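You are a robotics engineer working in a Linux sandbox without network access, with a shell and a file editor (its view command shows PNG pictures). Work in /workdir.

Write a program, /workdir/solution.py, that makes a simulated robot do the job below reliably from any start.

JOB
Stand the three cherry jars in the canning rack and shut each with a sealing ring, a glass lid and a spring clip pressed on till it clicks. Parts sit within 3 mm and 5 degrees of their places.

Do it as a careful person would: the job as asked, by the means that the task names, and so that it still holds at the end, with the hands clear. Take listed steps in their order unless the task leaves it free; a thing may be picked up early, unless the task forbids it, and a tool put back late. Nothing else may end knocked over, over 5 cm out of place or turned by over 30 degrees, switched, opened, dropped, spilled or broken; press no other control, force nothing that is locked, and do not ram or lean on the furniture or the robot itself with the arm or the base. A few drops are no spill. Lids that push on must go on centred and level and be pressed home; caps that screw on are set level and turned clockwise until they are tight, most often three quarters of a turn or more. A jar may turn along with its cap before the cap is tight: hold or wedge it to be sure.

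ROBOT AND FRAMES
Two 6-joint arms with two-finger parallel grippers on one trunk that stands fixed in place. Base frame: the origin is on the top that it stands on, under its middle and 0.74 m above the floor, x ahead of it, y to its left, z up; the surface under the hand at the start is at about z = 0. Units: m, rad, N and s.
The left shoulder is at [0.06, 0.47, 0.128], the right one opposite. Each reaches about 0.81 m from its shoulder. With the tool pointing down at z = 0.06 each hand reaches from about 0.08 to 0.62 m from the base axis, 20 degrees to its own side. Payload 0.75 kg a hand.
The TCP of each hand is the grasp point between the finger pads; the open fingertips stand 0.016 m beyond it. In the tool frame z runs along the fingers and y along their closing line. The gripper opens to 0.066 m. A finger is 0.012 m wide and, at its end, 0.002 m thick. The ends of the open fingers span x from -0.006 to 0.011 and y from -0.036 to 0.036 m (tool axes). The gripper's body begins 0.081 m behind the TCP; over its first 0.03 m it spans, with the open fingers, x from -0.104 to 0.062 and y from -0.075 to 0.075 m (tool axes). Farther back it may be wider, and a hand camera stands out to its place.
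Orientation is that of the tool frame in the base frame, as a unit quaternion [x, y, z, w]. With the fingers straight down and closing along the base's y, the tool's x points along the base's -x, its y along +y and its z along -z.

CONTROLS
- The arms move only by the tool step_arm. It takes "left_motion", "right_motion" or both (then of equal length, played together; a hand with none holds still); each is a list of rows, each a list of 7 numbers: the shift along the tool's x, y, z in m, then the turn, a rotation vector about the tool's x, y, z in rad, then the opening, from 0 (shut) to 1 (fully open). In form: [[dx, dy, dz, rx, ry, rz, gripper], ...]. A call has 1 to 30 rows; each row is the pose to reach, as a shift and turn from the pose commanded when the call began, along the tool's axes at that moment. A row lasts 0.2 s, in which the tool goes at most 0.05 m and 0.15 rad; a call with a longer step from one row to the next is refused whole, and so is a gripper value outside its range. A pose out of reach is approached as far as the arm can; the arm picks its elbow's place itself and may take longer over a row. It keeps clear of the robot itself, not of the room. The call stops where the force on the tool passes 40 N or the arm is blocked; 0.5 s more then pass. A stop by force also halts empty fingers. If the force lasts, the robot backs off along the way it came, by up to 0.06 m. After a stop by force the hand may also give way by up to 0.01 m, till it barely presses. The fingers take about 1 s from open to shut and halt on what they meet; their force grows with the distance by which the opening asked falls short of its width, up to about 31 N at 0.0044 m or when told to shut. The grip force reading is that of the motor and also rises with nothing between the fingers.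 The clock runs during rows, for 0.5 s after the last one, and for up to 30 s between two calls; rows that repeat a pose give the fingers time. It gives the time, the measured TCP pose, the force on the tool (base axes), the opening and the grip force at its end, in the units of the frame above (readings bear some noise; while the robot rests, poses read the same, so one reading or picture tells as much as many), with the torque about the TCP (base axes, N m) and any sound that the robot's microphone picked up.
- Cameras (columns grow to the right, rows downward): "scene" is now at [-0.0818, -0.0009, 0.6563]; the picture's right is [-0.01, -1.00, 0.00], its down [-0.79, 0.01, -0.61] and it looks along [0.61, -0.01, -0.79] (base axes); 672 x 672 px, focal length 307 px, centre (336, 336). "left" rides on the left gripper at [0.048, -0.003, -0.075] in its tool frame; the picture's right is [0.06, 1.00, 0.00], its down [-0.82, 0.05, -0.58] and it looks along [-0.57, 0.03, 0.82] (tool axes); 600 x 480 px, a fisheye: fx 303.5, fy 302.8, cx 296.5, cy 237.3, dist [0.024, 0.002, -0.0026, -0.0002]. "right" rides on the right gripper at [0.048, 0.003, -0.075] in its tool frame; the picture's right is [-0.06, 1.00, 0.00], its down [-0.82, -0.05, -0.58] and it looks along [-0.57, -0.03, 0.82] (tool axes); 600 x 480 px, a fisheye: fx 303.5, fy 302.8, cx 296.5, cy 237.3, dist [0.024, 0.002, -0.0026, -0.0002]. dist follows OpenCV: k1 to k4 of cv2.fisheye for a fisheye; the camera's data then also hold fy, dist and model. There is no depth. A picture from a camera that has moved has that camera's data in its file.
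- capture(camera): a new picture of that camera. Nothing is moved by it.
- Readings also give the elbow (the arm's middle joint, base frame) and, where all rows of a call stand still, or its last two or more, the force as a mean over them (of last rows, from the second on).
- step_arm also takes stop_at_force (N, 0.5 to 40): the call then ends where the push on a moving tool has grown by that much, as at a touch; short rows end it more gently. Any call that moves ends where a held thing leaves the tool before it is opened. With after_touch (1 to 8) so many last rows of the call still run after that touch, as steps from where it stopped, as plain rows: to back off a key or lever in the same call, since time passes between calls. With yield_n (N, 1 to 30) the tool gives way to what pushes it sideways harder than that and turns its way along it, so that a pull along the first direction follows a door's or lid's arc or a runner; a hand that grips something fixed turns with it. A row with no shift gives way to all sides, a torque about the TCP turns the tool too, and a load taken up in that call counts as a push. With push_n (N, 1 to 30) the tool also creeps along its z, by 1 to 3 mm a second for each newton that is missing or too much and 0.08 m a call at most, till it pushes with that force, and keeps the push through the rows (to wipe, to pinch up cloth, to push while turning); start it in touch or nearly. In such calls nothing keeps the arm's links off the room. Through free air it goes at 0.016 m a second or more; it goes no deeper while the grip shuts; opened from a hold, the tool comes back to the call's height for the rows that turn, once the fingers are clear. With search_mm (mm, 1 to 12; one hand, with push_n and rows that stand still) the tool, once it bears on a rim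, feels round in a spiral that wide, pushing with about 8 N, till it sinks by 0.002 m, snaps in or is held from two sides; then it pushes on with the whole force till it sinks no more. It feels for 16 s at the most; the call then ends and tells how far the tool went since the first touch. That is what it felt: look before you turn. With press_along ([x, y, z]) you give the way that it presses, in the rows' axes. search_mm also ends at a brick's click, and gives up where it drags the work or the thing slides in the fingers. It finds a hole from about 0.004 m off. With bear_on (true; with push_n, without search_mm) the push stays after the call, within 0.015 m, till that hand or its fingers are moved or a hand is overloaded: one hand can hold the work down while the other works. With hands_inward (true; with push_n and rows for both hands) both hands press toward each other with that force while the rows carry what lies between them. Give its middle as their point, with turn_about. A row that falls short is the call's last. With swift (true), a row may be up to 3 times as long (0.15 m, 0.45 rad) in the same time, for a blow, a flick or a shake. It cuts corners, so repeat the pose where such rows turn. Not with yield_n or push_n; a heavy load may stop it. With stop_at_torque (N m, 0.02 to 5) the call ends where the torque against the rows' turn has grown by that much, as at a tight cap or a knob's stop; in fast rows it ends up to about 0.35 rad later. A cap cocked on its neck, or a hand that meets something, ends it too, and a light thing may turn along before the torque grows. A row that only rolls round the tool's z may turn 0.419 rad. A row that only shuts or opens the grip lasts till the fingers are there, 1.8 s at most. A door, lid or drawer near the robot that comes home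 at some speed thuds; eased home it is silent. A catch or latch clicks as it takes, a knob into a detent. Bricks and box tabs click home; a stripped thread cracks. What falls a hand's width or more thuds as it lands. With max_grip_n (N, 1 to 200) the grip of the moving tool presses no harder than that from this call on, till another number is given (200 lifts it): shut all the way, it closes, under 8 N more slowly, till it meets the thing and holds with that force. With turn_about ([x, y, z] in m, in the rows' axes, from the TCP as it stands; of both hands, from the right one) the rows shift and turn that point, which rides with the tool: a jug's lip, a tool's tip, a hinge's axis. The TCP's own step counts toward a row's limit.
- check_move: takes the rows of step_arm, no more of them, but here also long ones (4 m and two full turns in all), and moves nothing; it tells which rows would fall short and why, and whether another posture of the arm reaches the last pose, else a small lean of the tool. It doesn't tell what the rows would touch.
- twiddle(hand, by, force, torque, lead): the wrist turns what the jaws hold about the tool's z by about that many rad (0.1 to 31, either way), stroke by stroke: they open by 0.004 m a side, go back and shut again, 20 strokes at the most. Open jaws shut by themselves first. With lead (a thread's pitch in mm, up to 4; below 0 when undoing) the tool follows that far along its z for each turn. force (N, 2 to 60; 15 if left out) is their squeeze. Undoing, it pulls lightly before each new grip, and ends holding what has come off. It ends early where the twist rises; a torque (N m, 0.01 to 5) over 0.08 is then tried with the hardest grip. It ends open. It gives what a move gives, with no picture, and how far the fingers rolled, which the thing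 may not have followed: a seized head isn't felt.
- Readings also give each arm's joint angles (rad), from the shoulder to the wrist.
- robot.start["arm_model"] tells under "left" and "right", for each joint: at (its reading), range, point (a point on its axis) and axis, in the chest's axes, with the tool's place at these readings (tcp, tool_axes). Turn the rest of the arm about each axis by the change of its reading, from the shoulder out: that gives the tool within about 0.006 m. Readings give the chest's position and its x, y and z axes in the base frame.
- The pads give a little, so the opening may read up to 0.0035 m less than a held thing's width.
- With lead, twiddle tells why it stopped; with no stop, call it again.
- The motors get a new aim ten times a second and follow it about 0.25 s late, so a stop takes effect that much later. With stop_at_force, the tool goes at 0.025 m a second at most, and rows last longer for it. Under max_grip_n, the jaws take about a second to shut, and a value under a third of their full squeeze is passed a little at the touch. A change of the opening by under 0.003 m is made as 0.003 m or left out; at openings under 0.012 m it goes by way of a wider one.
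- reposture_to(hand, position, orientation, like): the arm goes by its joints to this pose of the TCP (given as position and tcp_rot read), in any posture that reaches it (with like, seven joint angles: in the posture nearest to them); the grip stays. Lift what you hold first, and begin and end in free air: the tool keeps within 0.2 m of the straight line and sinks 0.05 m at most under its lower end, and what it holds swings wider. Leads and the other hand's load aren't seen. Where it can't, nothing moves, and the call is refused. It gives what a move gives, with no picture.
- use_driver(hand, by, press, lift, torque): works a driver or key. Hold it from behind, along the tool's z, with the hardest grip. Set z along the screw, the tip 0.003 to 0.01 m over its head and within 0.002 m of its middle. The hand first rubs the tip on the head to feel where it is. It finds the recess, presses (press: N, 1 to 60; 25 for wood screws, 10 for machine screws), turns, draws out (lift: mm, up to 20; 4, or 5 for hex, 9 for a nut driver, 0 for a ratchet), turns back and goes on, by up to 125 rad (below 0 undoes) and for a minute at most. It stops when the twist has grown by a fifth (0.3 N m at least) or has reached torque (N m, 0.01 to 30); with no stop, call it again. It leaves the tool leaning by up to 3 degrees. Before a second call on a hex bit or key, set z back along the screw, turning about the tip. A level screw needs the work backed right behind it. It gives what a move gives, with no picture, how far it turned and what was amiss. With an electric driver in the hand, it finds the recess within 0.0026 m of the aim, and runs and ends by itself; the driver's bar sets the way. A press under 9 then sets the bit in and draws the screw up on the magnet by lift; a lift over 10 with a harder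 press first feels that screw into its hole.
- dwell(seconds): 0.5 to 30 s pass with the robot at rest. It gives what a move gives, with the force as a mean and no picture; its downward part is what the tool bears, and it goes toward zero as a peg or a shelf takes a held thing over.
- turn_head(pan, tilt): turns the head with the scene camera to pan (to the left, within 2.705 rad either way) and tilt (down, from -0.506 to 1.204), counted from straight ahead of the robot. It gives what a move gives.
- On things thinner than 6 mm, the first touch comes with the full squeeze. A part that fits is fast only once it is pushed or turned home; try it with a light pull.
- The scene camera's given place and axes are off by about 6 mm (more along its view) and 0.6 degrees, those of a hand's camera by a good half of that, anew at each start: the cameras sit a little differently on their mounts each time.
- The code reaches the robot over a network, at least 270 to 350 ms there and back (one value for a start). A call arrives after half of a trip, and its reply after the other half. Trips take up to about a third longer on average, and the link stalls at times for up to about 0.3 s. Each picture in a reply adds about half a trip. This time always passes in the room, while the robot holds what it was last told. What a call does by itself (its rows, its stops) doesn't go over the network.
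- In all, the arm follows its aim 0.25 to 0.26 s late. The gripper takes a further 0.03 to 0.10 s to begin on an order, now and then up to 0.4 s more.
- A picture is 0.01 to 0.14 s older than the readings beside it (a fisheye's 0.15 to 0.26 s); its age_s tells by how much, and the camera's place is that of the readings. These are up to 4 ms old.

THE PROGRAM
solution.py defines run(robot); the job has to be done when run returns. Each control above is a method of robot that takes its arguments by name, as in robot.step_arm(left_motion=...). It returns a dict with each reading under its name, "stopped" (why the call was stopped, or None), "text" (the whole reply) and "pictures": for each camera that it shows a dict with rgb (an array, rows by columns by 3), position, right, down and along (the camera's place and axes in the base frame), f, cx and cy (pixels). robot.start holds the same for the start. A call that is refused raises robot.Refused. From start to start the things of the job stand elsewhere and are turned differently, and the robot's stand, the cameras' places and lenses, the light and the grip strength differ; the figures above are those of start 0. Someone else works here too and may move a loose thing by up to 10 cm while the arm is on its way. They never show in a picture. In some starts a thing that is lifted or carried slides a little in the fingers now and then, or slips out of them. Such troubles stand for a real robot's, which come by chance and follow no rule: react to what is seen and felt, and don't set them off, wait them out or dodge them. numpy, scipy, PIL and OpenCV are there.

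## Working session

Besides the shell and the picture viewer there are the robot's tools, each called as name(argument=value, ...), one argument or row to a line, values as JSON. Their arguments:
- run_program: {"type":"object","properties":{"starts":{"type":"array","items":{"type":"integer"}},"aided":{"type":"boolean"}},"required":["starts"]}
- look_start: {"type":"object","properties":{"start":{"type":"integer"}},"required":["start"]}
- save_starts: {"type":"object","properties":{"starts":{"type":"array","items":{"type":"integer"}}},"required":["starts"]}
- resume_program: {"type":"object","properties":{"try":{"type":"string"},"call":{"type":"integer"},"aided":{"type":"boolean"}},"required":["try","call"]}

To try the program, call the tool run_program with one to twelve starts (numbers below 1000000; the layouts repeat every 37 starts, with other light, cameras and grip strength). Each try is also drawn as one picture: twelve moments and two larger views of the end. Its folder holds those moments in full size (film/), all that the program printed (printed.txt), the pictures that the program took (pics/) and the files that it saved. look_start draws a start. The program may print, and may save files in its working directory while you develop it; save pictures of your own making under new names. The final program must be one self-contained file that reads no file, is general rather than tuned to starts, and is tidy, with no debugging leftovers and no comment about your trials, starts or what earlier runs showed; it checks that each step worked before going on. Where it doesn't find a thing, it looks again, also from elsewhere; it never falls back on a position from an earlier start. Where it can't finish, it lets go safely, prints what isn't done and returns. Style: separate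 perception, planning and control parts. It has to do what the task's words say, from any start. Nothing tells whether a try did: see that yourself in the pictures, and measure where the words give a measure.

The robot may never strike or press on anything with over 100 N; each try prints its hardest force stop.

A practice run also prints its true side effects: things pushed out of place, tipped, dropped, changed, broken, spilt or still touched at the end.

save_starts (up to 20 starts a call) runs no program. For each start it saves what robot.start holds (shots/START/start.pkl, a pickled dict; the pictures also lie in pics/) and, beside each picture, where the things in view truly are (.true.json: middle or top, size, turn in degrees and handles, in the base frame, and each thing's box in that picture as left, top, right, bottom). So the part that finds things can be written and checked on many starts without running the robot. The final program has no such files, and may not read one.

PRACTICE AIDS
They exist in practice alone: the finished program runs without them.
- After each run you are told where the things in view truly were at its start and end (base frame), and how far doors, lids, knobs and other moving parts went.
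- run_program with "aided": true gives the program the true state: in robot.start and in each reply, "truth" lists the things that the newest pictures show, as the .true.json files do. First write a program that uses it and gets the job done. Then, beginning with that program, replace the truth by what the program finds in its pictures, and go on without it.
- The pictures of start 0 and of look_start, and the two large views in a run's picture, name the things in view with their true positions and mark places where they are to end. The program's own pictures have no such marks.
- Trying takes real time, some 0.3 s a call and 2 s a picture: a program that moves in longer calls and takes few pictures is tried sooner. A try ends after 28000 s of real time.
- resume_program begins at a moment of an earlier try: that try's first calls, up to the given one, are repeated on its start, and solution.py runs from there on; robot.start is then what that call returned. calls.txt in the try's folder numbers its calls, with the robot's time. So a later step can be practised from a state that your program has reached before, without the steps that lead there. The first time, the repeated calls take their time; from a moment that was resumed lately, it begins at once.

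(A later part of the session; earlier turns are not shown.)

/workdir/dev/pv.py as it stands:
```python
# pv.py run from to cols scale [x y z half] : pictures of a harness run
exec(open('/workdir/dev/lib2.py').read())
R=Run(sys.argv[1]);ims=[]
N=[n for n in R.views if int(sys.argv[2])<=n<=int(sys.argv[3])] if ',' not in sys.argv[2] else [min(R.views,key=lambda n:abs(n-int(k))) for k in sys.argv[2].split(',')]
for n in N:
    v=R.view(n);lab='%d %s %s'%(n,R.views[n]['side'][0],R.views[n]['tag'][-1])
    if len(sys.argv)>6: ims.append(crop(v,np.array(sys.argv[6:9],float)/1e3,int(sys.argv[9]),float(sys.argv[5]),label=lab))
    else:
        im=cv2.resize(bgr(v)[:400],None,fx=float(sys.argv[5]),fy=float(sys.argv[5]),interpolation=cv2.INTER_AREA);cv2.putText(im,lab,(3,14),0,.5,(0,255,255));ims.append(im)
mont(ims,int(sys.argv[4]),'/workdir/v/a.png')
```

```bash
cd /workdir; cat dev/src/55_handling*; cat dev/src/20_parts*
```

```text
HULLS = {"jar": drum_points(JAR_RADIUS, 0.0, JAR_HEIGHT),
         "ring": np.r_[drum_points(RING_OUTER, 0.0, RING_HEIGHT), [TAB_END * X]],
         "lid": np.r_[drum_points(LID_RADIUS, LID_PLUG, LID_HEIGHT), 0.017 * spokes(12)],
         "clip": np.r_[CLIP_LINE - CLIP_HALF * Y, CLIP_LINE + CLIP_HALF * Y]}
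SYMMETRY = {"jar": 24, "ring": 1, "lid": 24, "clip": 2}


def thing_shapes(thing):
    """A part as an obstacle."""
    frame = thing.frame
    if thing.kind == "jar":
        return [Drum(frame, JAR_RADIUS, 0.0, JAR_FLANGE), Drum(frame, 0.0224, 0.0, JAR_HEIGHT)]
    if thing.kind == "lid":
        return [Drum(frame, LID_RADIUS, 0.0, LID_HEIGHT)]
    if thing.kind == "ring":
        return [Drum(frame, RING_OUTER, 0.0, RING_HEIGHT),
                Box(frame @ pose((0.033, 0.0, 0.0015)), (0.005, TAB_HALF, 0.0015))]
    return [Box(frame @ pose((x, 0.0, z)), (width, CLIP_HALF, height)) for x, z, width, height in (
        (0.0, 0.007, 0.012, 0.007), (0.0, 0.0, 0.03, 0.002),
        (0.031, -0.013, 0.003, 0.014), (-0.031, -0.013, 0.003, 0.014))]


def furniture_shapes(name, frame):
    """The rack, a board, the pot or the leaflet as an obstacle."""
    if name == "rack":
        return ([Drum(frame, RACK_RADIUS, 0.0, PLATE_TOP)]
                + [Drum(frame @ pose(cup), CUP_RADIUS, 0.0, CUP_TOP - PLATE_TOP) for cup in CUPS]
                + [Box(frame @ flat_pose(*HANDLE_OUT * heading(angle), angle), (0.005, HANDLE_HALF, HANDLE_TOP))
                   for angle in HANDLES])
    if name == "ring board":
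        return [Box(frame, (*RING_BOARD, BOARD_TOP))] + [
            Drum(frame @ pose(peg), radius, 0.0, top)
            for peg in PEGS for radius, top in ((0.028, 0.019), (0.021, 0.022))]
    if name == "clip board":
        return [Box(frame, (*CLIP_BOARD, BOARD_TOP))] + [
            Box(frame @ pose(k * BLOCK_PITCH * X), (*BLOCK_HALF, BLOCK_TOP)) for k in (-1, 0, 1)]
    if name == "pot":
        return [Drum(frame, POT_RADIUS, 0.0, POT_HEIGHT), Box(frame @ pose(0.135 * Z), (0.05, POT_HANDLES, 0.025))]
    slope, length = np.arctan2(LEAFLET_HEIGHT, LEAFLET_DEPTH), np.hypot(LEAFLET_HEIGHT, LEAFLET_DEPTH)
    face = frame @ pose(rotation=turn(1, -slope))
    return [Box(face @ pose((length / 2, 0.0, -0.05)), (length / 2, LEAFLET_HALF, 0.055))]


class World:
    """What is known of the table: furniture, loose things, and the parts that stand in the rack."""

    def __init__(self):
        self.furniture = {}
        self.loose = []
        self.missing = None  # a thing that has to be sought, at the place where it was last
        self.stacks = [{} for _ in CUPS]

    @property
    def rack(self):
        return self.furniture["rack"]

    def part(self, kind, cup):
        return Thing(kind, self.rack @ self.stacks[cup][kind])

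    def seat(self, kind, cup):
        """Where a part belongs: over the foot of the jar that stands in that cup."""
        foot = CUPS[cup].copy()
        if kind != "jar":
            foot[:2] = apply(self.stacks[cup]["jar"], JAR_FLANGE * Z)[:2]
        return self.rack @ pose(foot + SEATS[kind] * Z)

    def cups_awaiting(self, kind):
        return [cup for cup, stack in enumerate(self.stacks) if len(stack) == list(SEATS).index(kind)]

    def on_rack(self, points, margin=0.03):
        return norm((points - self.rack[:3, 3])[..., :2], axis=-1) < RACK_RADIUS + margin

    def on_plate(self, points):
        return self.on_rack(points, 0.0) & (points[..., 2] < 0.07)

    def lodged(self):
        """The small parts that lie down on the rack, among the jars."""
        return [thing for thing in self.loose if thing.kind != "jar" and self.on_plate(middle(thing))]

    def unstack(self, cup):
        """The part on top in a cup, which no longer counts as being in its place."""
        thing = self.part(list(self.stacks[cup])[-1], cup)
        del self.stacks[cup][thing.kind]
        return thing

    def seats_near(self, thing, reach):
        """The cups that await a thing's kind and whose seat for it lies within reach, seen from above."""
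        return [cup for cup in self.cups_awaiting(thing.kind) if thing.position[2] > SEATS[thing.kind]
                and norm((self.seat(thing.kind, cup)[:3, 3] - thing.position)[:2]) < reach]

    def cup_under(self, thing, reach=0.003):
        """The cup whose jar a lid lies on, no more than reach off its seat, or None."""
        return next(iter(self.seats_near(thing, reach)), None) if thing.kind == "lid" else None

    def things(self, without=None):
        parts = [self.part(kind, cup) for cup, stack in enumerate(self.stacks) for kind in stack]
        return [thing for thing in self.loose + parts if thing is not without]

    def shapes(self, without=None):
        return ([shape for item in self.furniture.items() for shape in furniture_shapes(*item)]
                + [shape for thing in self.things(without) for shape in thing_shapes(thing)])

    def hollows(self):
        """The empty cups and the mouths of the open jars in the rack."""
        return [Drum(self.seat("ring", cup), 0.021, -0.015, 0.02) if stack
                else Drum(self.seat("jar", cup), 0.03, 0.0, 0.04)
                for cup, stack in enumerate(self.stacks) if "lid" not in stack]


@dataclass(eq=False)
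class Grasp:
    """A way to hold a thing, given in the thing's frame.

    The open hand is centred at entry from its place; opening is set before, width is read while holding.
    """
    tool: np.ndarray
    entry: np.ndarray
    opening: float
    width: float
    force: float
    cost: float = 0.0
    seats: bool = False  # whether the thing can be put on its seat this way

    @cached_property
    def sweep(self):
        """Points that the fingertips pass as they shut, where nothing else must get between them."""
        return np.array([TIP + (x, sign * width / 2, 0.0) for x in (-0.006, 0.0, 0.006) for sign in (-1, 1)
                         for width in np.linspace(self.width, self.opening, 4)[:-1]])


LEANS = rad([0, 12, -12, 22, -22, 31, -31, 39, -39, 46])
# The surroundings of a round thing that stands on its edge, with its x upwards and its axis along -y.
ON_EDGE = pose(rotation=np.array([-Y, -Z, X]).T)


def head_on(tool, depth, *fingers):
    """A grasp for a thing that has fallen, which is entered along the fingers."""
    return Grasp(tool, -depth * tool[:3, 2], *fingers, cost=0.6)


def jar_grasps():
    """Across its body."""
    fingers = FULL_OPENING, 0.054, 200
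    return ([Grasp(pinch_pose(0.055 * Z, 0.0, lean), 0.035 * Z, *fingers, seats=True) for lean in LEANS]
            + [head_on(pinch_pose(0.048 * Z, 0.0, lean) @ pose(0.006 * Z), 0.054, *fingers)
               for lean in rad([42, -42, 50, -50, 70, -70, 90, -90, 115, -115])])


def lid_grasps():
    """Across its rim, from above or, if it has fallen, from any side; or by its faces if it stands on edge."""
    fingers = FULL_OPENING, 0.0547, 18
    return ([Grasp(pinch_pose(0.011 * Z, 0.0, lean), 0.014 * Z, *fingers, seats=True) for lean in LEANS]
            + [head_on(pinch_pose(0.014 * Z, 0.0, lean) @ pose(0.003 * Z), 0.034, *fingers)
               for lean in rad(np.outer((1, -1), (40, 65, 90, 115, 124, 132, 140, 160, 180)).ravel())]
            + [head_on(ON_EDGE @ pinch_pose((0.0, -0.0135, 0.019), roll, 0.0), 0.016, 0.036, 0.011, 18)
               for roll in (0.0, np.pi)])


def tab_grasp(lean, depth):
    """By a ring's tab, the fingers' lowest corner that deep under the ring and their edge clear of it."""
    if lean >= 0:
        corner = RING_OUTER + (RING_HEIGHT + depth) * np.tan(lean + rad(14))
        tip = (corner + 0.006 * np.cos(lean), 0.0, 0.006 * np.sin(lean) - depth)
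    else:
        tip = (RING_OUTER + 0.001 + 0.006 * np.cos(lean), 0.0, -depth)
    return Grasp(pinch_pose(tip, 0.0, lean), 0.011 * Z, 0.022, 0.0092, 18, 0.3 * abs(lean) + 0.5 * (depth < 0), True)


def ring_grasps():
    """By its tab; to shift it, also by its wall, or by its faces if it stands on edge."""
    by_wall, by_faces = (0.016, 0.005, 18), (0.016, 0.003, 18)
    grasps = [tab_grasp(lean, 0.0015) for lean in LEANS] + [tab_grasp(lean, -0.0005) for lean in LEANS if lean >= 0]
    for spin, roll in itertools.product(about_z(12)[1:], (0.0, np.pi)):
        grasps += [head_on(spin @ pinch_pose((0.0258, 0.0, height), roll + np.pi / 2, rad(lean)), 0.011, *by_wall)
                   for lean, height in ((0, 0.0003), (25, 0.0016), (-25, 0.0016))]
        grasps.append(head_on(spin @ ON_EDGE @ pinch_pose((0.0, -0.0015, 0.02), roll, 0.0), 0.014, *by_faces))
    return grasps


def clip_grasps():
    """Across its width when it stands; by its hump to stand it up; by a leg to shift it."""
    across = 0.03, 0.0135, 18
    grasps = [Grasp(pinch_pose((0.0, 0.0, 0.004 + 0.004 * abs(lean)), 0.0, lean), 0.016 * Z, *across,
                    0.3 * abs(lean), True) for lean in LEANS[:7]]
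    for roll, lean, cost in ((1, 45, 0.0), (1, 50, 0.05), (1, 41, 0.05), (1, 58, 0.3), (-1, 50, 0.1), (-1, 57, 0.3)):
        tool = pinch_pose((0.0, -0.001, 0.009), roll * rad(90), -roll * rad(lean))
        grasps.append(Grasp(tool, 0.016 * Y, 0.036, 0.022, 10, cost))
    lying = pose(rotation=turn(0, -np.pi / 2))
    for x, roll in itertools.product((-0.0294, 0.0294), (1, -1)):
        for lean, along, skew in [(0, 0.011, 0), (17, 0.011, 0), (-15, 0.0135, 0), (30, 0.01, 0), (40, 0.009, 0),
                                  (17, 0.011, 14), (17, 0.011, -14), (-20, 0.018, 14), (-20, 0.018, -14)]:
            tool = lying @ pinch_pose((x, along, -0.002), roll * rad(90) + rad(skew), -roll * rad(lean))
            wide = lean > 20 or skew != 0
            grasps.append(Grasp(tool, 0.016 * Y, 0.017 if wide else 0.013, 0.0045 if wide else 0.003, 200,
                                rad(0.4 * abs(lean) + 3 * abs(skew))))
        for lean in (52, 70, 90):
            tool = lying @ pinch_pose((x, 0.012, 0.0), roll * rad(90), -roll * rad(lean))
            grasps.append(head_on(tool, 0.02, 0.018, 0.0045, 200))
        for lean in (60, 90, 120, 150, 180):
            tool = pinch_pose((x, 0.0, -0.013), np.pi * (roll < 0), -roll * np.sign(x) * rad(lean))
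            grasps.append(head_on(tool @ pose(0.004 * Z), 0.024, *across))
    return grasps


@dataclass
class Rest:
    """How a thing can lie on the table: the turns worth trying, and the tilts from which it falls into it."""
    frame: np.ndarray
    yaws: np.ndarray
    tilts: tuple = ()


GRASPS = {"jar": jar_grasps(), "ring": ring_grasps(), "lid": lid_grasps(), "clip": clip_grasps()}
# From the first of its rests a thing can be taken to its seat, and from the second to the first.
RESTS = {"jar": [Rest(pose(), about_z(1), (8,)),
                 Rest(pose((-JAR_HEIGHT / 2, 0.0, JAR_RADIUS), turn(1, np.pi / 2)), about_z(12))],
         "ring": [Rest(pose(), about_z(12), (20, 35, 50))],
         "lid": [Rest(pose(), about_z(1), (20, 40, 55, 65, 72, 78)),
                 Rest(pose(LID_HEIGHT * Z, turn(0, np.pi)), about_z(1))],
         "clip": [Rest(pose(CLIP_STAND * Z), about_z(16)[:8]),
                  Rest(pose((0.0, -0.006, CLIP_HALF), turn(0, np.pi / 2)), about_z(18), (20, 35, 50))]}
# How far above its place a thing is clear of it.
HEADROOM = {"jar": 0.035, "ring": 0.025, "lid": 0.025, "clip": 0.036}
APPROACH = 0.014  # how far above its entry the hand arrives
STAGING_COST, UNPACKING_COST = 0.7, 0.3
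GRAZES = (0.0, 0.002, 0.004)  # how far the fingers may reach into the room that is kept round things


@dataclass
class Move:
    """Picking a thing up and putting it down with one arm."""
    cost: float = np.inf
    side: str = None
    grasp: Grasp = None
    source: np.ndarray = None
    goal: np.ndarray = None
    final: bool = False


class Handling:
    """Chooses arm and grasp, and a spot to set a thing down on where one move will not do."""

    def __init__(self, models, obstacles, kind, graze=0.0):
        self.models, self.obstacles, self.kind, self.graze = models, obstacles, kind, graze
        self.planners = {(side, opening): Planner(model, obstacles, opening) for side, model in models.items()
                         for opening in {grasp.opening for grasp in GRASPS[kind]}}
        self.ways = list(itertools.product(models, GRASPS[kind]))
        self.spins = about_z(SYMMETRY[kind])

    def picks(self, thing, ways=None):
        """For each way (side, grasp) of picking a thing up: its cost, and the thing's pose as the grasp takes it."""
        frames, found = thing.frame @ self.spins, {}
        neighbours = [shape for shape in self.obstacles if shape.distance(middle(thing)) < 0.045]
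        for side, grasp in self.ways if ways is None else ways:
            tools, entries = frames @ grasp.tool, frames[:, :3, :3] @ grasp.entry
            costs = np.where(unit(entries)[:, 2] > 0.5, 0.3 * (1 - unit(entries)[:, 2]), np.inf)
            for shape in neighbours:
                costs[shape.distance(spread_out(tools, grasp.sweep)).min(1) < -0.002] = np.inf
            for axes in thing.failed:
                costs += np.maximum(0, 0.6 - norm(to_rotvec(axes.T @ tools[:, :3, :3]), axis=1))
            cost, k = self.planners[side, grasp.opening].landing(tools, entries + APPROACH * Z, costs, self.graze)
            if k is not None:
                found[side, grasp] = (cost + grasp.cost / 2, frames[k])
        return found

    def landings(self, ways, frames, costs=0.0):
        """For each way that can bring the thing down at one of these poses: the least cost, and that pose."""
        found = {}
        for side, grasp in ways:
            cost, k = self.planners[side, grasp.opening].landing(frames @ grasp.tool, HEADROOM[self.kind] * Z, costs)
            if k is not None:
                found[side, grasp] = (cost + grasp.cost / 2, frames[k])
        return found

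    def seatings(self, goals, costs=0.0):
        return self.landings([way for way in self.ways if way[1].seats], goals, costs)

    def spots(self, count):
        """Free places on the table, roomy ones and those between the arms first."""
        points = Plan((0.1, -0.36), (0.47, 0.45), 0.02).points(0.0).reshape(-1, 3)
        room = np.min([shape.distance(points) for shape in self.obstacles], 0)
        merit = np.minimum(room, 0.09) - 0.12 * np.abs(points[:, 1])
        chosen = []
        for point in points[np.argsort(-merit)][room[np.argsort(-merit)] > 0.046]:
            if len(chosen) < count and all(norm(point - other) > 0.055 for other in chosen):
                chosen.append(point)
        return chosen

    def stages(self, rest):
        """Poses in which the thing can be set down on the way."""
        spots = self.spots(14 if self.kind == "clip" else 6)
        return np.array([pose(spot) @ yaw @ rest.frame for spot in spots for yaw in rest.yaws]).reshape(-1, 4, 4)

    def releases(self, stages, costs, tilts):
        """Poses for letting go so that the thing comes to lie at a stage, with their costs."""
        frames, extras = [stages], [costs]
        for k, tilt in itertools.product(np.argsort(costs)[:6], rad(tilts)):
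            tipped = np.array([pose(rotation=from_rotvec(tilt * way) @ stages[k, :3, :3]) for way in spokes(12)])
            tipped[:, :3, 3] = stages[k, :3, 3]
            tipped[:, 2, 3] = -(tipped[:, 2, :3] @ HULLS[self.kind].T).min(1)
            frames.append(tipped)
            extras.append(np.full(len(tipped), costs[k] + 1 + 2 * tilt))
        frames = np.concatenate(frames)[:, None] @ self.spins
        return frames.reshape(-1, 4, 4), np.repeat(np.concatenate(extras), len(self.spins))

    def clearings(self, thing):
        """How the arms can set a thing down on the table, ready to be taken to its seat."""
        stages = self.stages(RESTS[self.kind][0])
        return self.seatings(*self.releases(stages, norm(stages[:, :2, 3] - thing.position[:2], axis=1), ()))

    def plan(self, thing, seatings):
        """The first move of the cheapest way of bringing a thing to its seat."""
        picks, landings = self.picks(thing), seatings
        best = cheapest(picks, seatings)
        best.final = True
        for rest in RESTS[self.kind]:
            if least(picks) + STAGING_COST + least(landings) >= best.cost:
                break
            stages = self.stages(rest)
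            costs = np.array([cheapest(self.picks(Thing(self.kind, stage), landings), landings).cost
                              for stage in stages])
            costs += STAGING_COST + norm(stages[:, :2, 3] - thing.position[:2], axis=1)
            ways = picks if rest is RESTS[self.kind][-1] else self.ways
            landings = self.landings(ways, *self.releases(stages, costs, () if at_rest(thing) else rest.tilts))
            best = min(best, cheapest(picks, landings), key=lambda move: move.cost)
        return best


def least(options):
    return min((cost for cost, _ in options.values()), default=np.inf)


def cheapest(picks, landings):
    moves = [Move(picks[way][0] + landings[way][0], *way, picks[way][1], landings[way][1])
             for way in picks if way in landings]
    return min(moves, key=lambda move: move.cost, default=Move())


def tab_clash(tab, span):
    """A price for the angle between a ring's tab and a clip's span, which keeps the legs off the tab."""
    apart = np.abs(wrap(tab - span, np.pi))
    return np.where(apart < rad(40), np.inf, 0.1 * (np.pi / 2 - apart))


def plan_seatings(models, world, fixtures, kind, cup, without=None):
    """How the arms can bring a part of this kind down on its seat."""
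    goals, costs = world.seat(kind, cup) @ about_z(24), 0.0
    yaws = bearing(goals[:, :3, 0].T)
    if kind == "clip":
        costs = tab_clash(bearing(world.part("ring", cup).frame[:, 0]), yaws)
    if kind == "ring":
        lids = [Drum(world.seat("lid", k), LID_RADIUS, 0.0, LID_HEIGHT)
                for k, stack in enumerate(world.stacks) if stack]
        later = Handling(models, world.shapes(without) + fixtures + lids, "clip")
        ways = [way for way in later.ways if way[1].seats]
        clips = [min((cost + 0.3 * (side == "right")
                      for (side, _), (cost, _) in later.landings(ways, goal[None]).items()), default=9.0)
                 for goal in world.seat("clip", cup) @ about_z(24)]
        costs = np.min(tab_clash(yaws[:, None], yaws) + clips, 1) - min(clips)
    return Handling(models, world.shapes(without) + fixtures, kind).seatings(goals, costs)


def plan_room(models, world, fixtures, thing):
    """The cup to unpack next so that a hand gets at a thing among the jars, or None if none need be."""
    def price(cups):
        trial = copy.copy(world)
        trial.stacks = [{} if cup in cups else stack for cup, stack in enumerate(world.stacks)]
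        cost = least(Handling(models, trial.shapes(thing) + fixtures, thing.kind, GRAZES[-1]).picks(thing))
        for cup in cups:
            cost += least(Handling(models, trial.shapes() + fixtures, "jar").picks(world.part("jar", cup)))
        return cost + UNPACKING_COST * sum(len(world.stacks[cup]) for cup in cups)

    unclipped = [cup for cup, stack in enumerate(world.stacks) if stack and "clip" not in stack]
    choices = (cups for count in range(len(CUPS) + 1) for cups in itertools.combinations(unclipped, count))
    return min(min(choices, key=price), key=lambda cup: len(world.stacks[cup]), default=None)


def centred(hold, grasp):
    """A thing's pose in the tool frame once the closing fingers have drawn it to their middle."""
    nominal = inv(grasp.tool)
    return shifted(nominal, (apply(hold, apply(grasp.tool, TIP)) - TIP) * (1, 0, 1))


def plan_press(models, obstacles, part):
    """The arm and its tool pose for pressing on the middle of a lid or a clip with shut fingers."""
    top = apply(part.frame, (LID_HEIGHT if part.kind == "lid" else CLIP_HUMP) * Z)
    tools = np.array([
        pinch_pose(top + 0.006 * np.sin(abs(lean)) * Z + 0.005 * np.sign(lean) * heading(azimuth), azimuth, lean)
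        for lean in LEANS[:7] for azimuth in np.arange(24) * np.pi / 12])
    options = [(*Planner(model, obstacles, 0.0).landing(pose(0.006 * Z) @ tools, 0.03 * Z), side)
               for side, model in models.items()]
    _, k, side = min(options, key=lambda option: option[0])
    if k is None:
        raise Trouble(f"no hand can press on the {part.kind}")
    return side, tools[k]


# Sizes of the things.  Jar, ring and lid have their origin in the middle of the underside,
# the ring with its tab along x.  The clip spans x, with its origin under its shoulders.

RACK_RADIUS = 0.115
PLATE_TOP = 0.01
CUP_TOP, CUP_RADIUS = 0.03, 0.032
CUPS = 0.062 * heading(rad([90, 210, 330])) + PLATE_TOP * Z
HANDLES = rad([30, 150, 270])
HANDLE_OUT, HANDLE_HALF, HANDLE_TOP = 0.105, 0.028, 0.045
HANDLE_LINE = np.array([(HANDLE_OUT, -0.0255, PLATE_TOP), (HANDLE_OUT, -0.0255, 0.0425),
                        (HANDLE_OUT, 0.0255, 0.0425), (HANDLE_OUT, 0.0255, PLATE_TOP)])
HOLES = np.concatenate([0.113 * share * spokes(6 * (k + 1)) + PLATE_TOP * Z
                        for k, share in enumerate((0.16, 0.36, 0.56, 0.74, 0.9))])
BOARD_TOP, PEG_SEAT = 0.008, 0.02
RING_BOARD, CLIP_BOARD = (0.135, 0.105), (0.135, 0.04)
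PEGS = np.array([(x, -0.05, 0.0) for x in (-0.09, 0.0, 0.09)])
BLOCK_HALF, BLOCK_TOP, BLOCK_PITCH = (0.025, 0.013), 0.038, 0.09
POT_RADIUS, POT_HEIGHT, POT_HANDLES = 0.122, 0.17, 0.157
LEAFLET_HALF, LEAFLET_DEPTH, LEAFLET_HEIGHT = 0.21, 0.193, 0.265

JAR_RADIUS, JAR_FLANGE, JAR_HEIGHT = 0.028, 0.082, 0.085
JAR_MASS = 0.2
RING_INNER, RING_OUTER, RING_HEIGHT = 0.0232, 0.0285, 0.003
TAB_END, TAB_HALF = 0.0375, 0.005
LID_RADIUS, LID_PLUG, LID_HEIGHT = 0.028, 0.009, 0.019
CLIP_HALF, CLIP_HUMP, CLIP_STAND = 0.007, 0.014, 0.027
CLIP_SIDE = np.array([[0.008, 0.0134], [0.012, 0.0006], [0.0294, 0.0006], [0.0294, -0.0196],
                      [0.0286, -0.0211], [0.0333, -0.0264]])
CLIP_LINE = np.insert(np.r_[CLIP_SIDE[::-1] * (-1, 1), CLIP_SIDE], 1, 0.0, axis=1)

# How high above the jar's foot each part sits in the end.
SEATS = {"jar": 0.0, "ring": JAR_FLANGE, "lid": JAR_HEIGHT - LID_PLUG,
         "clip": JAR_HEIGHT - LID_PLUG + LID_HEIGHT}


@dataclass(eq=False)
class Thing:
    kind: str
    frame: np.ndarray
    score: float = 0.0
    guessed: bool = False  # whether it is still unsure which way up it lies
    failed: tuple = ()  # the tool's axes in tries at picking it up that came to nothing

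    @property
    def position(self):
        return self.frame[:3, 3]
```

```bash
cd /workdir/dev; export OMP_NUM_THREADS=1; python3 pv.py 045_start113 470 502 5 2 489 -176 10 70; cp ../v/a.png ../v/b.png; python3 pv.py 045_start113 486 502 5 2 128 5 28 70; grep -A3 -E "^ *(475|48[0-9]) " ../runs/045_start113/trace.txt | cut -c1-200 | head -30
```

```text
 475 1040s inspect lid r 2 0.35 at [ 489. -176.   19.] tilt 11 err [0.6 0.4 8.9] T(tilt 0 z [ 0. 19.])
 475 1040s move right g16 stage [140.   0.] cost 6.12 lean 38/62
 480 1056s    trim [-0.7 -0.1 -0.9]
 481 1059s    lower [-0.5 -0.9 -1.3]
 482 1061s    shut w 55.2
 483 1063s picked w 55.2 hold [ 1.3  0.  -0.5]
 483 1063s    carry len 490 z [23 42 58 63 73 86 25]
 487 1077s    held 0.26 shift [-0.6 -0.2 -0.7] rot [-0.5 -5.4 -0.6] at [132.   2.  52.] tilt 17 err [ 6.9 -4.8 -2.3] T(tilt 96 z [15. 92.])
 488 1080s    trim [-0.3 -0.7 -1.2]
 489 1082s    lower [-0.7 -1.2 -0.4]
 492 1089s ===== lid cup 1
 502 1119s inspect lid l None 0.35 at [131.   3.  27.] tilt 12 err [ 6.6 -5.8 -0.9] T(tilt 90 z [-10.  66.])
 502 1119s TROUBLE it is not where it was seen ['bring', 'prepare']
```

View /workdir/v/b.png

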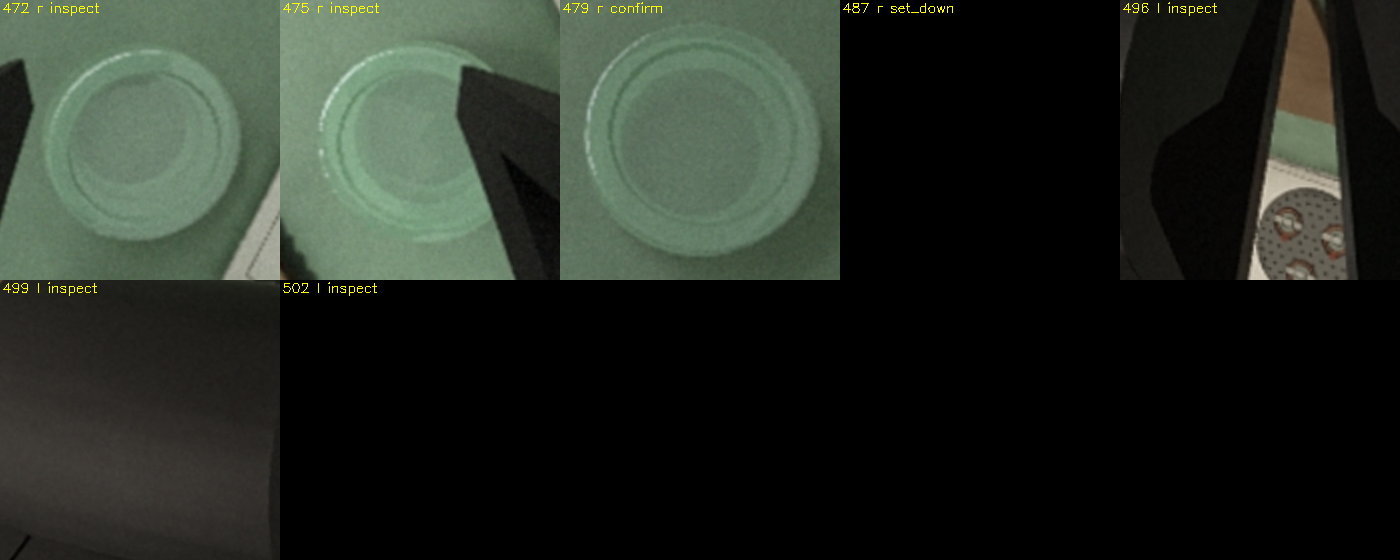

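View /workdir/v/a.png

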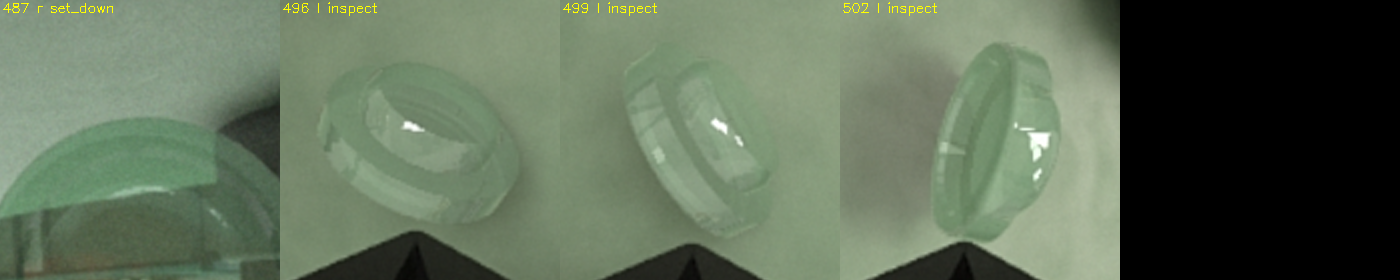

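```bash
cd /workdir/dev; cat g5.py; cat src/40_finding*
```

```text
exec(open('/workdir/dev/lib2.py').read())
def setup(run,ns):
    R=Run(run);V=[R.view(n) for n in ns];v=R.views[ns[-1]];J=R.job();W=J.world
    W.furniture['rack']=v['seen_rack'] if v.get('seen_rack') is not None else v['rack'];W.stacks=v['stacks'];W.loose=[Thing(*t) for t in v['loose']];W.missing=None
    return R,V,J,W,v
def err(R,n,th):
    T,t=truth_thing(R,n,th.kind,middle(th));return 'score %.2f err %s tilt %.0f (T %d)'%(th.score,mm(apply(th.frame,CENTRE[th.kind])-apply(T.frame,CENTRE[th.kind])),deg(angle_between(th.frame[:3,2],Z)),t['tilt'])
def views_to(run,n,k):
    R=Run(run);return [m for m in R.views if m<=n][-k:]
for run,n,k,kind,p in (('044_start110',491,3,'lid',(.282,.047)),('044_start110',498,2,'lid',(.282,.047)),('044_start110',515,2,'lid',(.282,.047)),('044_start101',436,3,'lid',(.326,.05)),('044_start101',443,2,'lid',(.326,.05)),('044_start106',694,2,'lid',(.289,.039)),('044_start106',720,2,'lid',(.289,.039)),
    ('044_start104',288,3,'ring',(.308,.044)),('044_start104',295,2,'ring',(.308,.044)),('044_start104',319,2,'ring',(.164,.059)),('044_start105',832,2,'ring',(.333,-.033)),('044_start105',848,2,'ring',(.333,-.033))):
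    R,V,J,W,v=setup(run,views_to(run,n,k));C=[t for t in W.loose if t.kind==kind];th=min(C,key=lambda t:norm(t.position[:2]-p))
    print(run,n,kind,'before',err(R,V[-1].n,th),'| after',err(R,V[-1].n,J.scout.measure(th,V)))


# Things are found by their colours and by the directions of their edges.

def tints(rgb):
    """Red against green, blue against green, and green, all as logarithms."""
    red, green, blue = np.moveaxis(np.log(rgb + 8), -1, 0)
    return red - green, blue - green, green


def ramp(value, none, full):
    return np.clip((value - none) / (full - none), 0, 1)


def colour(red=(-9, 9), blue=(-9, 9), green=(0, 9)):
    """A test of how well colours lie within these ranges of tint."""
    def test(rgb):
        return np.prod([ramp(tint, low - soft, low + soft) * ramp(tint, high + soft, high - soft)
                        for tint, (low, high), soft in zip(tints(rgb), (red, blue, green), (0.04, 0.04, 0.2))], 0)
    return test


def levelled(cosine, sine):
    """A field of doubled angles whose length is near one on clear lines and near zero elsewhere."""
    strength = np.hypot(cosine, sine)
    floor = 8 * np.median(strength[strength > 0]) + 1e-9 if strength.any() else 1.0
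    return np.dstack([cosine, sine]) / (cv2.dilate(strength, np.ones((3, 3), np.uint8)) + floor)[..., None]


def edges(rgb):
    smooth = np.atleast_3d(cv2.GaussianBlur(rgb, (0, 0), 0.8))
    dy, dx = np.gradient(smooth, axis=(0, 1))
    return levelled((dx * dx - dy * dy).sum(2), 2 * (dx * dy).sum(2))


def orange_edges(rgb):
    return edges(rgb[..., 0] - rgb[..., 1])


def bright_lines(rgb):
    dy, dx = np.gradient(cv2.GaussianBlur(np.sqrt(rgb @ np.float32([0.2, 0.1, 0.7])), (0, 0), 0.8))
    (dxy, dxx), dyy = np.gradient(dx), np.gradient(dy, axis=0)
    cosine, sine = (dyy - dxx) / 2, -dxy
    bend = np.hypot(cosine, sine)
    crest = np.maximum(bend - (dxx + dyy) / 2 - 0.3 * np.hypot(dx, dy), 0) ** 2 / (bend + 1e-9)
    return levelled(cosine * crest, sine * crest)


def agreement(field, across):
    """How well a field says that there is a line square to these unit vectors."""
    x, y = across[..., 0], across[..., 1]
    return field[..., 0] * (x * x - y * y) + field[..., 1] * 2 * x * y


def variety(agreements, across):
    """Near one where the lines that are found run all ways, and nil where they run alike, as on any straight edge."""
    weights, doubled = np.maximum(agreements, 1e-3) ** 2, (across[..., 0] + 1j * across[..., 1]) ** 2
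    return np.sqrt(np.maximum(0, 1 - np.abs((weights * doubled).sum(-1) / weights.sum(-1)) ** 2))


def circle(radius, height, facing=0, centre=(0.0, 0.0, 0.0), count=36):
    """Marks on an edge, each a point, a direction and the side from which alone it shows."""
    out = spokes(count)
    return np.stack([centre + radius * out + height * Z, np.cross(Z, out), facing * out], 1)


def polyline(corners, spacing, facing=(0.0, 0.0, 0.0)):
    marks = []
    for start, end in zip(np.array(corners), np.array(corners[1:])):
        count = max(1, round(norm(end - start) / spacing))
        marks += [(start + (k + 0.5) / count * (end - start), unit(end - start), facing) for k in range(count)]
    return np.array(marks)


def rectangle(half, height, spacing, centre=(0.0, 0.0, 0.0)):
    signs = [(1, 1, 1), (-1, 1, 1), (-1, -1, 1), (1, -1, 1), (1, 1, 1)]
    return polyline(np.multiply(signs, (*half, height)) + centre, spacing)


def rounds(height, *radii):
    return np.concatenate([circle(radius, height, count=18)[:, 0] for radius in radii])


def frames(half, height, *margins):
    return np.concatenate([rectangle(np.add(half, margin), height, 0.02)[:, 0] for margin in margins])


@dataclass
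class Look:
    """What a thing looks like, how it usually rests, and how far it may be from resting so."""
    lines: callable
    marks: np.ndarray
    paint: callable = None
    inside: np.ndarray = None
    outside: np.ndarray = None
    rest: np.ndarray = None
    yaws: np.ndarray = (0.0,)
    rise: float = 0.0
    tilt: float = 0.0
    spin: float = 0.15
    painted: float = 1.0  # how much its colour tells
    outline: bool = False  # whether it is round, and marked as it shows from the side of its x


def board_look(half, more_marks, yaws):
    return Look(edges, np.concatenate([rectangle(half, BOARD_TOP, 0.012)] + more_marks),
                colour(red=(0.1, 0.6), blue=(-9, -0.12)),
                frames(half, BOARD_TOP, -0.01, -0.03), frames(half, BOARD_TOP, 0.012, 0.025),
                pose(), rad(np.arange(0, yaws, 5)))


RED = colour(red=(0.42, 9), blue=(-0.24, 9))
ORANGE = colour(red=(0.55, 9), blue=(-9, -0.22))
TAB = [(RING_OUTER, TAB_HALF, 0.002), (TAB_END, TAB_HALF, 0.002),
       (TAB_END, -TAB_HALF, 0.002), (RING_OUTER, -TAB_HALF, 0.002)]
LEAFLET_FACE = np.array([(0, 1, 0), (0, -1, 0), (1, -1, 1), (1, 1, 1), (0, 1, 0)]) * (
    LEAFLET_DEPTH, LEAFLET_HALF, LEAFLET_HEIGHT)
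LOOKS = {
    "rack": Look(edges, np.concatenate([circle(RACK_RADIUS, PLATE_TOP, -1, count=60)]
                                       + [circle(0.031, CUP_TOP - PLATE_TOP, 0, cup) for cup in CUPS]),
                 colour(red=(-0.07, 0.13), blue=(-0.14, 0.06), green=(4.0, 9)),
                 rounds(PLATE_TOP, 0.03, 0.09, 0.105), rounds(PLATE_TOP, 0.13, 0.14),
                 pose(), rad(np.arange(0, 120, 5))),
    "ring board": board_look(RING_BOARD, [circle(0.022, PEG_SEAT + 0.002, 0, peg, 12) for peg in PEGS], 360),
    "clip board": board_look(CLIP_BOARD, [rectangle(BLOCK_HALF, BLOCK_TOP, 0.012, k * BLOCK_PITCH * X)
                                          for k in (-1, 0, 1)], 180),
    "pot": Look(edges, np.r_[circle(POT_RADIUS, POT_HEIGHT, count=72), circle(POT_RADIUS, 0.003, 1, count=72)],
                colour(red=(-9, -0.06), blue=(0.02, 9)), rounds(0.0, 0.06, 0.11), None, pose(), spin=0.0),
    "leaflet": Look(edges, polyline(LEAFLET_FACE, 0.015), colour(red=(-0.04, 0.15), green=(4.6, 9)),
                    polyline(LEAFLET_FACE[:2] + (0.015, 0, 0.02), 0.015)[:, 0],
                    polyline(LEAFLET_FACE[[3, 0, 1, 2]] * (0.6, 1.25, 0) - 0.02 * X, 0.015)[:, 0],
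                    pose(), rad(np.arange(-45, 46, 3))),
    "jar": Look(edges, np.r_[circle(0.0203, JAR_HEIGHT), circle(0.0274, 0.0647), circle(0.0278, JAR_FLANGE)],
                RED, np.r_[rounds(0.066, 0.014), rounds(0.04, 0.012), rounds(0.015, 0.012)],
                rounds(0.066, 0.04), pose()),
    "ring": Look(orange_edges, np.r_[circle(RING_OUTER, 0.0, 1), circle(RING_OUTER, RING_HEIGHT, -1),
                                     circle(RING_INNER, RING_HEIGHT, 1), circle(RING_INNER, 0.001, -1),
                                     polyline(TAB, 0.0015)],
                 ORANGE, np.r_[rounds(0.002, 0.026), [(0.034, y, 0.002) for y in (-0.002, 0, 0, 0.002)]],
                 rounds(0.002, 0.017), pose(0.012 * Z), rad(np.arange(0, 360, 20)), 0.012, 0.12),
    "lid": Look(edges, np.r_[circle(0.0277, 0.0175), circle(0.022, 0.0185), circle(0.0278, 0.0085, 1)],
                colour(red=(-9, 0.1), green=(3.7, 9)), rounds(0.018, 0.025), None,
                pose(0.004 * Z), (0.0,), 0.006, 0.25),
    "clip": Look(bright_lines, np.concatenate([polyline(CLIP_LINE + side * CLIP_HALF * Y, 0.0025, side * Y)
                                               for side in (-1, 1)]),
                 rest=pose(0.012 * Z, turn(0, np.pi / 2)), yaws=rad(np.arange(0, 360, 10)), rise=0.006, tilt=0.25),
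}
# The same parts as they look from any side.
WHOLE_LOOKS = {
    "jar": Look(edges, np.concatenate([LOOKS["jar"].marks, circle(0.0274, 0.0095, 1), circle(0.027, 0.002, 1)] + [
        polyline([(0.004, y, 0.011), (0.004, y, 0.061)], 0.0025) for y in (-0.027, 0.027)]),
        RED, np.r_[rounds(0.055, 0.012), rounds(0.04, 0.012), rounds(0.02, 0.012)],
        rise=0.003, tilt=0.1, painted=0.5, outline=True),
    "ring": LOOKS["ring"],
    "lid": Look(edges, np.r_[LOOKS["lid"].marks[:72], circle(0.0278, 0.0095), circle(0.017, 0.0005, count=18)],
                LOOKS["lid"].paint, LOOKS["lid"].inside, rise=0.003, tilt=0.1, painted=0.3),
    "clip": Look(edges, np.concatenate(
        [polyline(CLIP_LINE + side * CLIP_HALF * Y, 0.0025) for side in (-1, 1)]
        + [polyline([(x, -CLIP_HALF, z), (x, CLIP_HALF, z)], 0.0025)
           for x, z in ((-0.03, 0.0012), (-0.008, 0.014), (0.008, 0.014), (0.03, 0.0012))]), rise=0.003, tilt=0.1),
}


LIES = {"jar": [turn(0, 0), turn(0, np.pi / 2)], "ring": [turn(0, 0)], "lid": [turn(0, 0), turn(0, np.pi)],
        "clip": [turn(0, 0), turn(0, np.pi / 2), turn(0, np.pi)]}


def at_rest(thing):
    """Whether a thing is about the usual way up."""
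    usual = thing.frame[2, :3] @ LOOKS[thing.kind].rest[2, :3]
    return (abs(usual) if thing.kind == "clip" else usual) > np.cos(rad(20))


def look_of(thing):
    return LOOKS[thing.kind] if at_rest(thing) else WHOLE_LOOKS[thing.kind]


def middle(thing):
    """The middle of what shows of a thing."""
    return apply(thing.frame, look_of(thing).marks[:, 0].mean(0))


def field_of(view, feature):
    """A feature of a view's picture, which is nil where the view is not clear."""
    if feature not in view.fields:
        view.fields[feature] = (np.atleast_3d(feature(view.rgb)) * view.clear[..., None]).squeeze()
    return view.fields[feature]


def scan(look, rest, view, plan, count):
    """The places on a plan that most resemble a thing at rest, as (score, frame)."""
    marks = np.c_[apply(rest, look.marks[:, 0]), look.marks[:, 1] @ rest[:3, :3].T]
    marks = marks[(look.marks[:, 2] @ rest[2, :3] > -0.5) & (np.abs(marks[:, 5]) < 0.1)]
    patches = [(apply(rest, points), sign * 0.5 / len(points))
               for points, sign in ((look.inside, 1), (look.outside, -1)) if points is not None]
    points = np.concatenate([marks[:, :3]] + [patch for patch, _ in patches])
    shares = np.concatenate([np.zeros(len(marks))] + [np.full(len(patch), share) for patch, share in patches])
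    tiers = ndimage.label(np.bincount(np.rint(points[:, 2] / 0.004).astype(int)))[0][
        np.rint(points[:, 2] / 0.004).astype(int)]
    size = int(np.hypot(*points[:, :2].T).max() / plan.step) + 2
    rows, columns = plan.xy.shape[:2]
    wider = Plan(plan.low - size * plan.step, plan.xy[-1, -1] + (size + 0.5) * plan.step, plan.step)
    scores = np.zeros((len(look.yaws), rows, columns), np.float32)
    for tier in np.unique(tiers):
        chosen = tiers == tier
        pixels = view.project(wider.points(points[chosen, 2].mean()))
        rgb, clear = sample(view.rgb, pixels), sample(view.clear, pixels)
        layers = np.dstack([look.lines(rgb), look.paint(rgb) if look.paint else clear]).astype(np.float32)
        layers = cv2.GaussianBlur(layers * cv2.erode(clear, None)[..., None], (0, 0), 1.0)
        for score, yaw in zip(scores, look.yaws):
            doubled = 2 * (bearing(marks[:, 3:].T) + yaw + np.pi / 2)
            directions = 1.5 * heading(doubled)[:, :2] / len(marks)
            weights = np.c_[np.pad(directions, ((0, len(points) - len(marks)), (0, 0))), shares]
            cells = np.rint(points @ turn(2, yaw).T / plan.step).astype(int)[chosen] + size
            kernel = np.zeros((2 * size + 1, 2 * size + 1, 3), np.float32)
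            np.add.at(kernel, (cells[:, 1], cells[:, 0]), weights[chosen])
            for k in np.flatnonzero(kernel.any((0, 1))):
                score += cv2.filter2D(layers[..., k], -1, kernel[..., k])[size:-size, size:-size]
    found = []
    for x, y, score in plan.peaks(scores.max(0), 0.012, 0.05)[:count]:
        column, row = np.rint((np.array([x, y]) - plan.low) / plan.step).astype(int)
        found.append((score, flat_pose(x, y, 0.0, look.yaws[scores[:, row, column].argmax()]) @ rest))
    return found


def as_marked(look, frames, eye):
    """The same poses of a thing, a round one being turned about its axis to face the eye."""
    if not look.outline:
        return frames
    local = ((eye - frames[..., :3, 3])[..., None, :] @ frames[..., :3, :3])[..., 0, :]
    return frames @ pose(0 * local, turn(2, bearing(local.T)))


def shown_marks(look, frame, view):
    """Marks that face a view: points, pixels, unit vectors across them, and pixels per metre of shift."""
    frame = as_marked(look, frame, view.eye)
    points = apply(frame, look.marks[:, 0])
    along, facing = (look.marks[:, k] @ frame[:3, :3].T for k in (1, 2))
    towards = (facing * (view.eye - points)).sum(1)
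    shown = towards >= min(0.0, np.median(towards))
    points, along = points[shown], along[shown]
    pixels = view.project(points + 1e-4 * np.r_[[0 * X], np.eye(3)][:, None])
    flow = (pixels[1:] - pixels[0]) / 1e-4
    across = unit(np.einsum("knp,nk->np", flow, along)[:, ::-1] * (1, -1))
    return points, pixels[0], across, np.einsum("knp,np->nk", flow, across)


def fit(look, seed, views, spread, reach, pivot):
    """Draw a thing's marks onto the lines that the views show within reach of them.

    It may shift along and turn about the axes of pivot, by about the six numbers of spread.
    """
    state, frame = np.zeros(6), seed
    for width in np.geomspace(reach, 0.0003, 12):
        stiffness, pull = np.eye(6), -state
        for view in views:
            points, pixels, across, gains = shown_marks(look, frame, view)
            sigma = max(0.9, width * np.median(norm(gains, axis=1)))
            offsets = np.linspace(-2.2, 2.2, 2 * int(3 * sigma) + 3) * sigma
            field = sample(field_of(view, look.lines), pixels[:, None] + offsets[:, None] * across[:, None])
            votes = np.maximum(agreement(field, across[:, None]), 0) ** 3 * np.exp(-(offsets / sigma) ** 2 / 2)
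            total = votes.sum(1) + 1e-9
            trust = total / (total + 0.15) * 30 / len(look.marks) / sigma ** 2
            slope = np.c_[gains @ pivot[:3, :3], np.cross(points - pivot[:3, 3], gains) @ pivot[:3, :3]] * spread
            stiffness = stiffness + (slope.T * trust) @ slope
            pull = pull + (slope.T * trust) @ (1.3 * votes @ offsets / total)
        state = state + np.linalg.solve(stiffness, pull)
        frame = pivot @ small_pose(state * spread) @ inv(pivot) @ seed
    return frame


def likeness(look, frame, view):
    """How well a view shows a thing at this place, and what share of it the view takes in."""
    _, pixels, across, _ = shown_marks(look, frame, view)
    seen = sample(view.clear, pixels[None]).sum()
    field = sample(field_of(view, look.lines), pixels[:, None] + np.array([[-0.5], [0.5]]) * across[:, None])
    agreements = agreement(field, across[:, None]).max(1)
    score = agreements.sum() / (seen + 5) * (variety(agreements, across) if look.tilt and view.cluttered else 1.0)
    if look.paint:
        inside = view.project(apply(frame, look.inside))[None]
        paint, clear = sample(field_of(view, look.paint), inside), sample(view.clear, inside)
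        score *= ramp(paint.sum() / (clear.sum() + 0.1), 0.04, 0.3)
    return score, seen / len(pixels)


def rating(look, frame, views):
    scores, shares = np.transpose([likeness(look, frame, view) for view in views])
    return float(scores @ shares / (shares.sum() + 0.05))


def blind_to(view, pixels):
    """A view in which the lines at and beside the marked pixels don't count."""
    view = copy.copy(view)
    view.clear, view.fields = view.clear * (1 - cv2.dilate(pixels.astype(np.uint8), np.ones((5, 5), np.uint8))), {}
    return view


def ring_state(ring, views):
    """Whether a ring is "bare", "veiled" by glass (dimmed, yet redder than its middle) or "gone"."""
    band, centre = (np.array([sample(view.rgb, view.project(apply(ring.frame, rounds(RING_HEIGHT, radius)))[None])
                              for view in views]) for radius in (0.0258, 0.012))
    if np.median(ORANGE(band).mean((1, 2))) > 0.28:
        return "bare"
    return "veiled" if np.median(tints(band)[0]) - np.median(tints(centre)[0]) > 0.08 else "gone"


def with_tab(ring, views):
    """A ring turned about its axis till its tab is where the views show one, if it is not there already."""
    frames = ring.frame @ about_z(72)
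    tabs = spread_out(frames, np.array([(x, y, 0.002) for x in (0.033, 0.0355) for y in (-0.003, 0.0, 0.003)]))
    orange, clear = (sum(sample(image(view), view.project(tabs)).mean(1) for view in views)
                     for image in (partial(field_of, feature=ORANGE), lambda view: view.clear))
    shown = orange / (clear + 0.5)
    return Thing("ring", frames[shown.argmax() if shown.max() > 0.15 + 1.5 * shown[0] else 0], ring.score)


def best_views(views, point, count):
    """The views that show a point best."""
    def price(view):
        patch = view.project(point + 0.02 * spokes(8))[None]
        return norm(view.eye - point) ** 2 / (view.eye[2] - point[2]) / (sample(view.clear, patch).mean() + 1e-3)
    return [view for view in sorted(views, key=price)[:count] if 0 < price(view) < 2.5]


def place(thing, views, shift, tries=1):
    """A thing put where it fits the views best, within about shift of where it is taken to be."""
    look = look_of(thing)
    spread = np.array([shift, shift, look.rise, look.tilt, look.tilt, look.spin])
    return best_fit(thing, look, views, spread, pose(middle(thing)), tries)


def best_fit(thing, look, views, spread, pivot, tries):
    draws = np.random.default_rng(0).normal(size=(tries, 6)) * spread * (np.arange(tries) > 0)[:, None]
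    seeds = [pivot @ small_pose(draw) @ inv(pivot) @ thing.frame for draw in draws]
    options = [fit(look, seed, views, spread, 0.002 + spread[0] / 4, pivot) for seed in seeds]
    return max((Thing(thing.kind, frame, rating(look, frame, views)) for frame in options), key=by_score)


def by_score(thing):
    return thing.score


def place_held(thing, views, tool):
    """A thing between the fingers, which can have slid along them or swung about their closing line."""
    look = LOOKS["clip"] if thing.kind == "clip" and at_rest(thing) else WHOLE_LOOKS[thing.kind]
    return best_fit(thing, look, views, np.array([0.002, 0.0004, 0.002, 0.01, 0.06, 0.02]), tool @ pose(TIP), 9)


def place_under_ring(jar, view):
    """A jar that shows past a ring held over it."""
    return place(jar, [blind_to(view, cv2.dilate(ORANGE(view.rgb).astype(np.float32), None) > 0.5)], 0.001, 3)


def find(kind, views, plans, count):
    """Things of a kind that show in the views, each view being searched over its plan; best first."""
    look, seeds, found = LOOKS[kind], [], []
    rests = [shifted(look.rest, rise * Z) for rise in {-look.rise * 0.7, look.rise * 0.7}]
    hints = sorted((hint for view, plan in zip(views, plans) for rest in rests
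                    for hint in scan(look, rest, view, plan, count + 2)), key=lambda hint: -hint[0])
    for _, seed in hints:
        if len(seeds) < 4 * count + 2 and all(norm((seed - other)[:2, 3]) > 0.008 for other in seeds):
            seeds.append(seed)
            good = best_views(views, seed[:3, 3], 3)
            found += [place(Thing(kind, seed), good, plans[0].step * 2, 5 if look.tilt else 2)] if good else []
    return distinct(found)


def distinct(found):
    """The best of the things found at each place, best first."""
    things = []
    for thing in sorted(found, key=by_score, reverse=True):
        if all(norm(middle(thing) - middle(other)) > 0.03 for other in things):
            things.append(thing)
    return things
```

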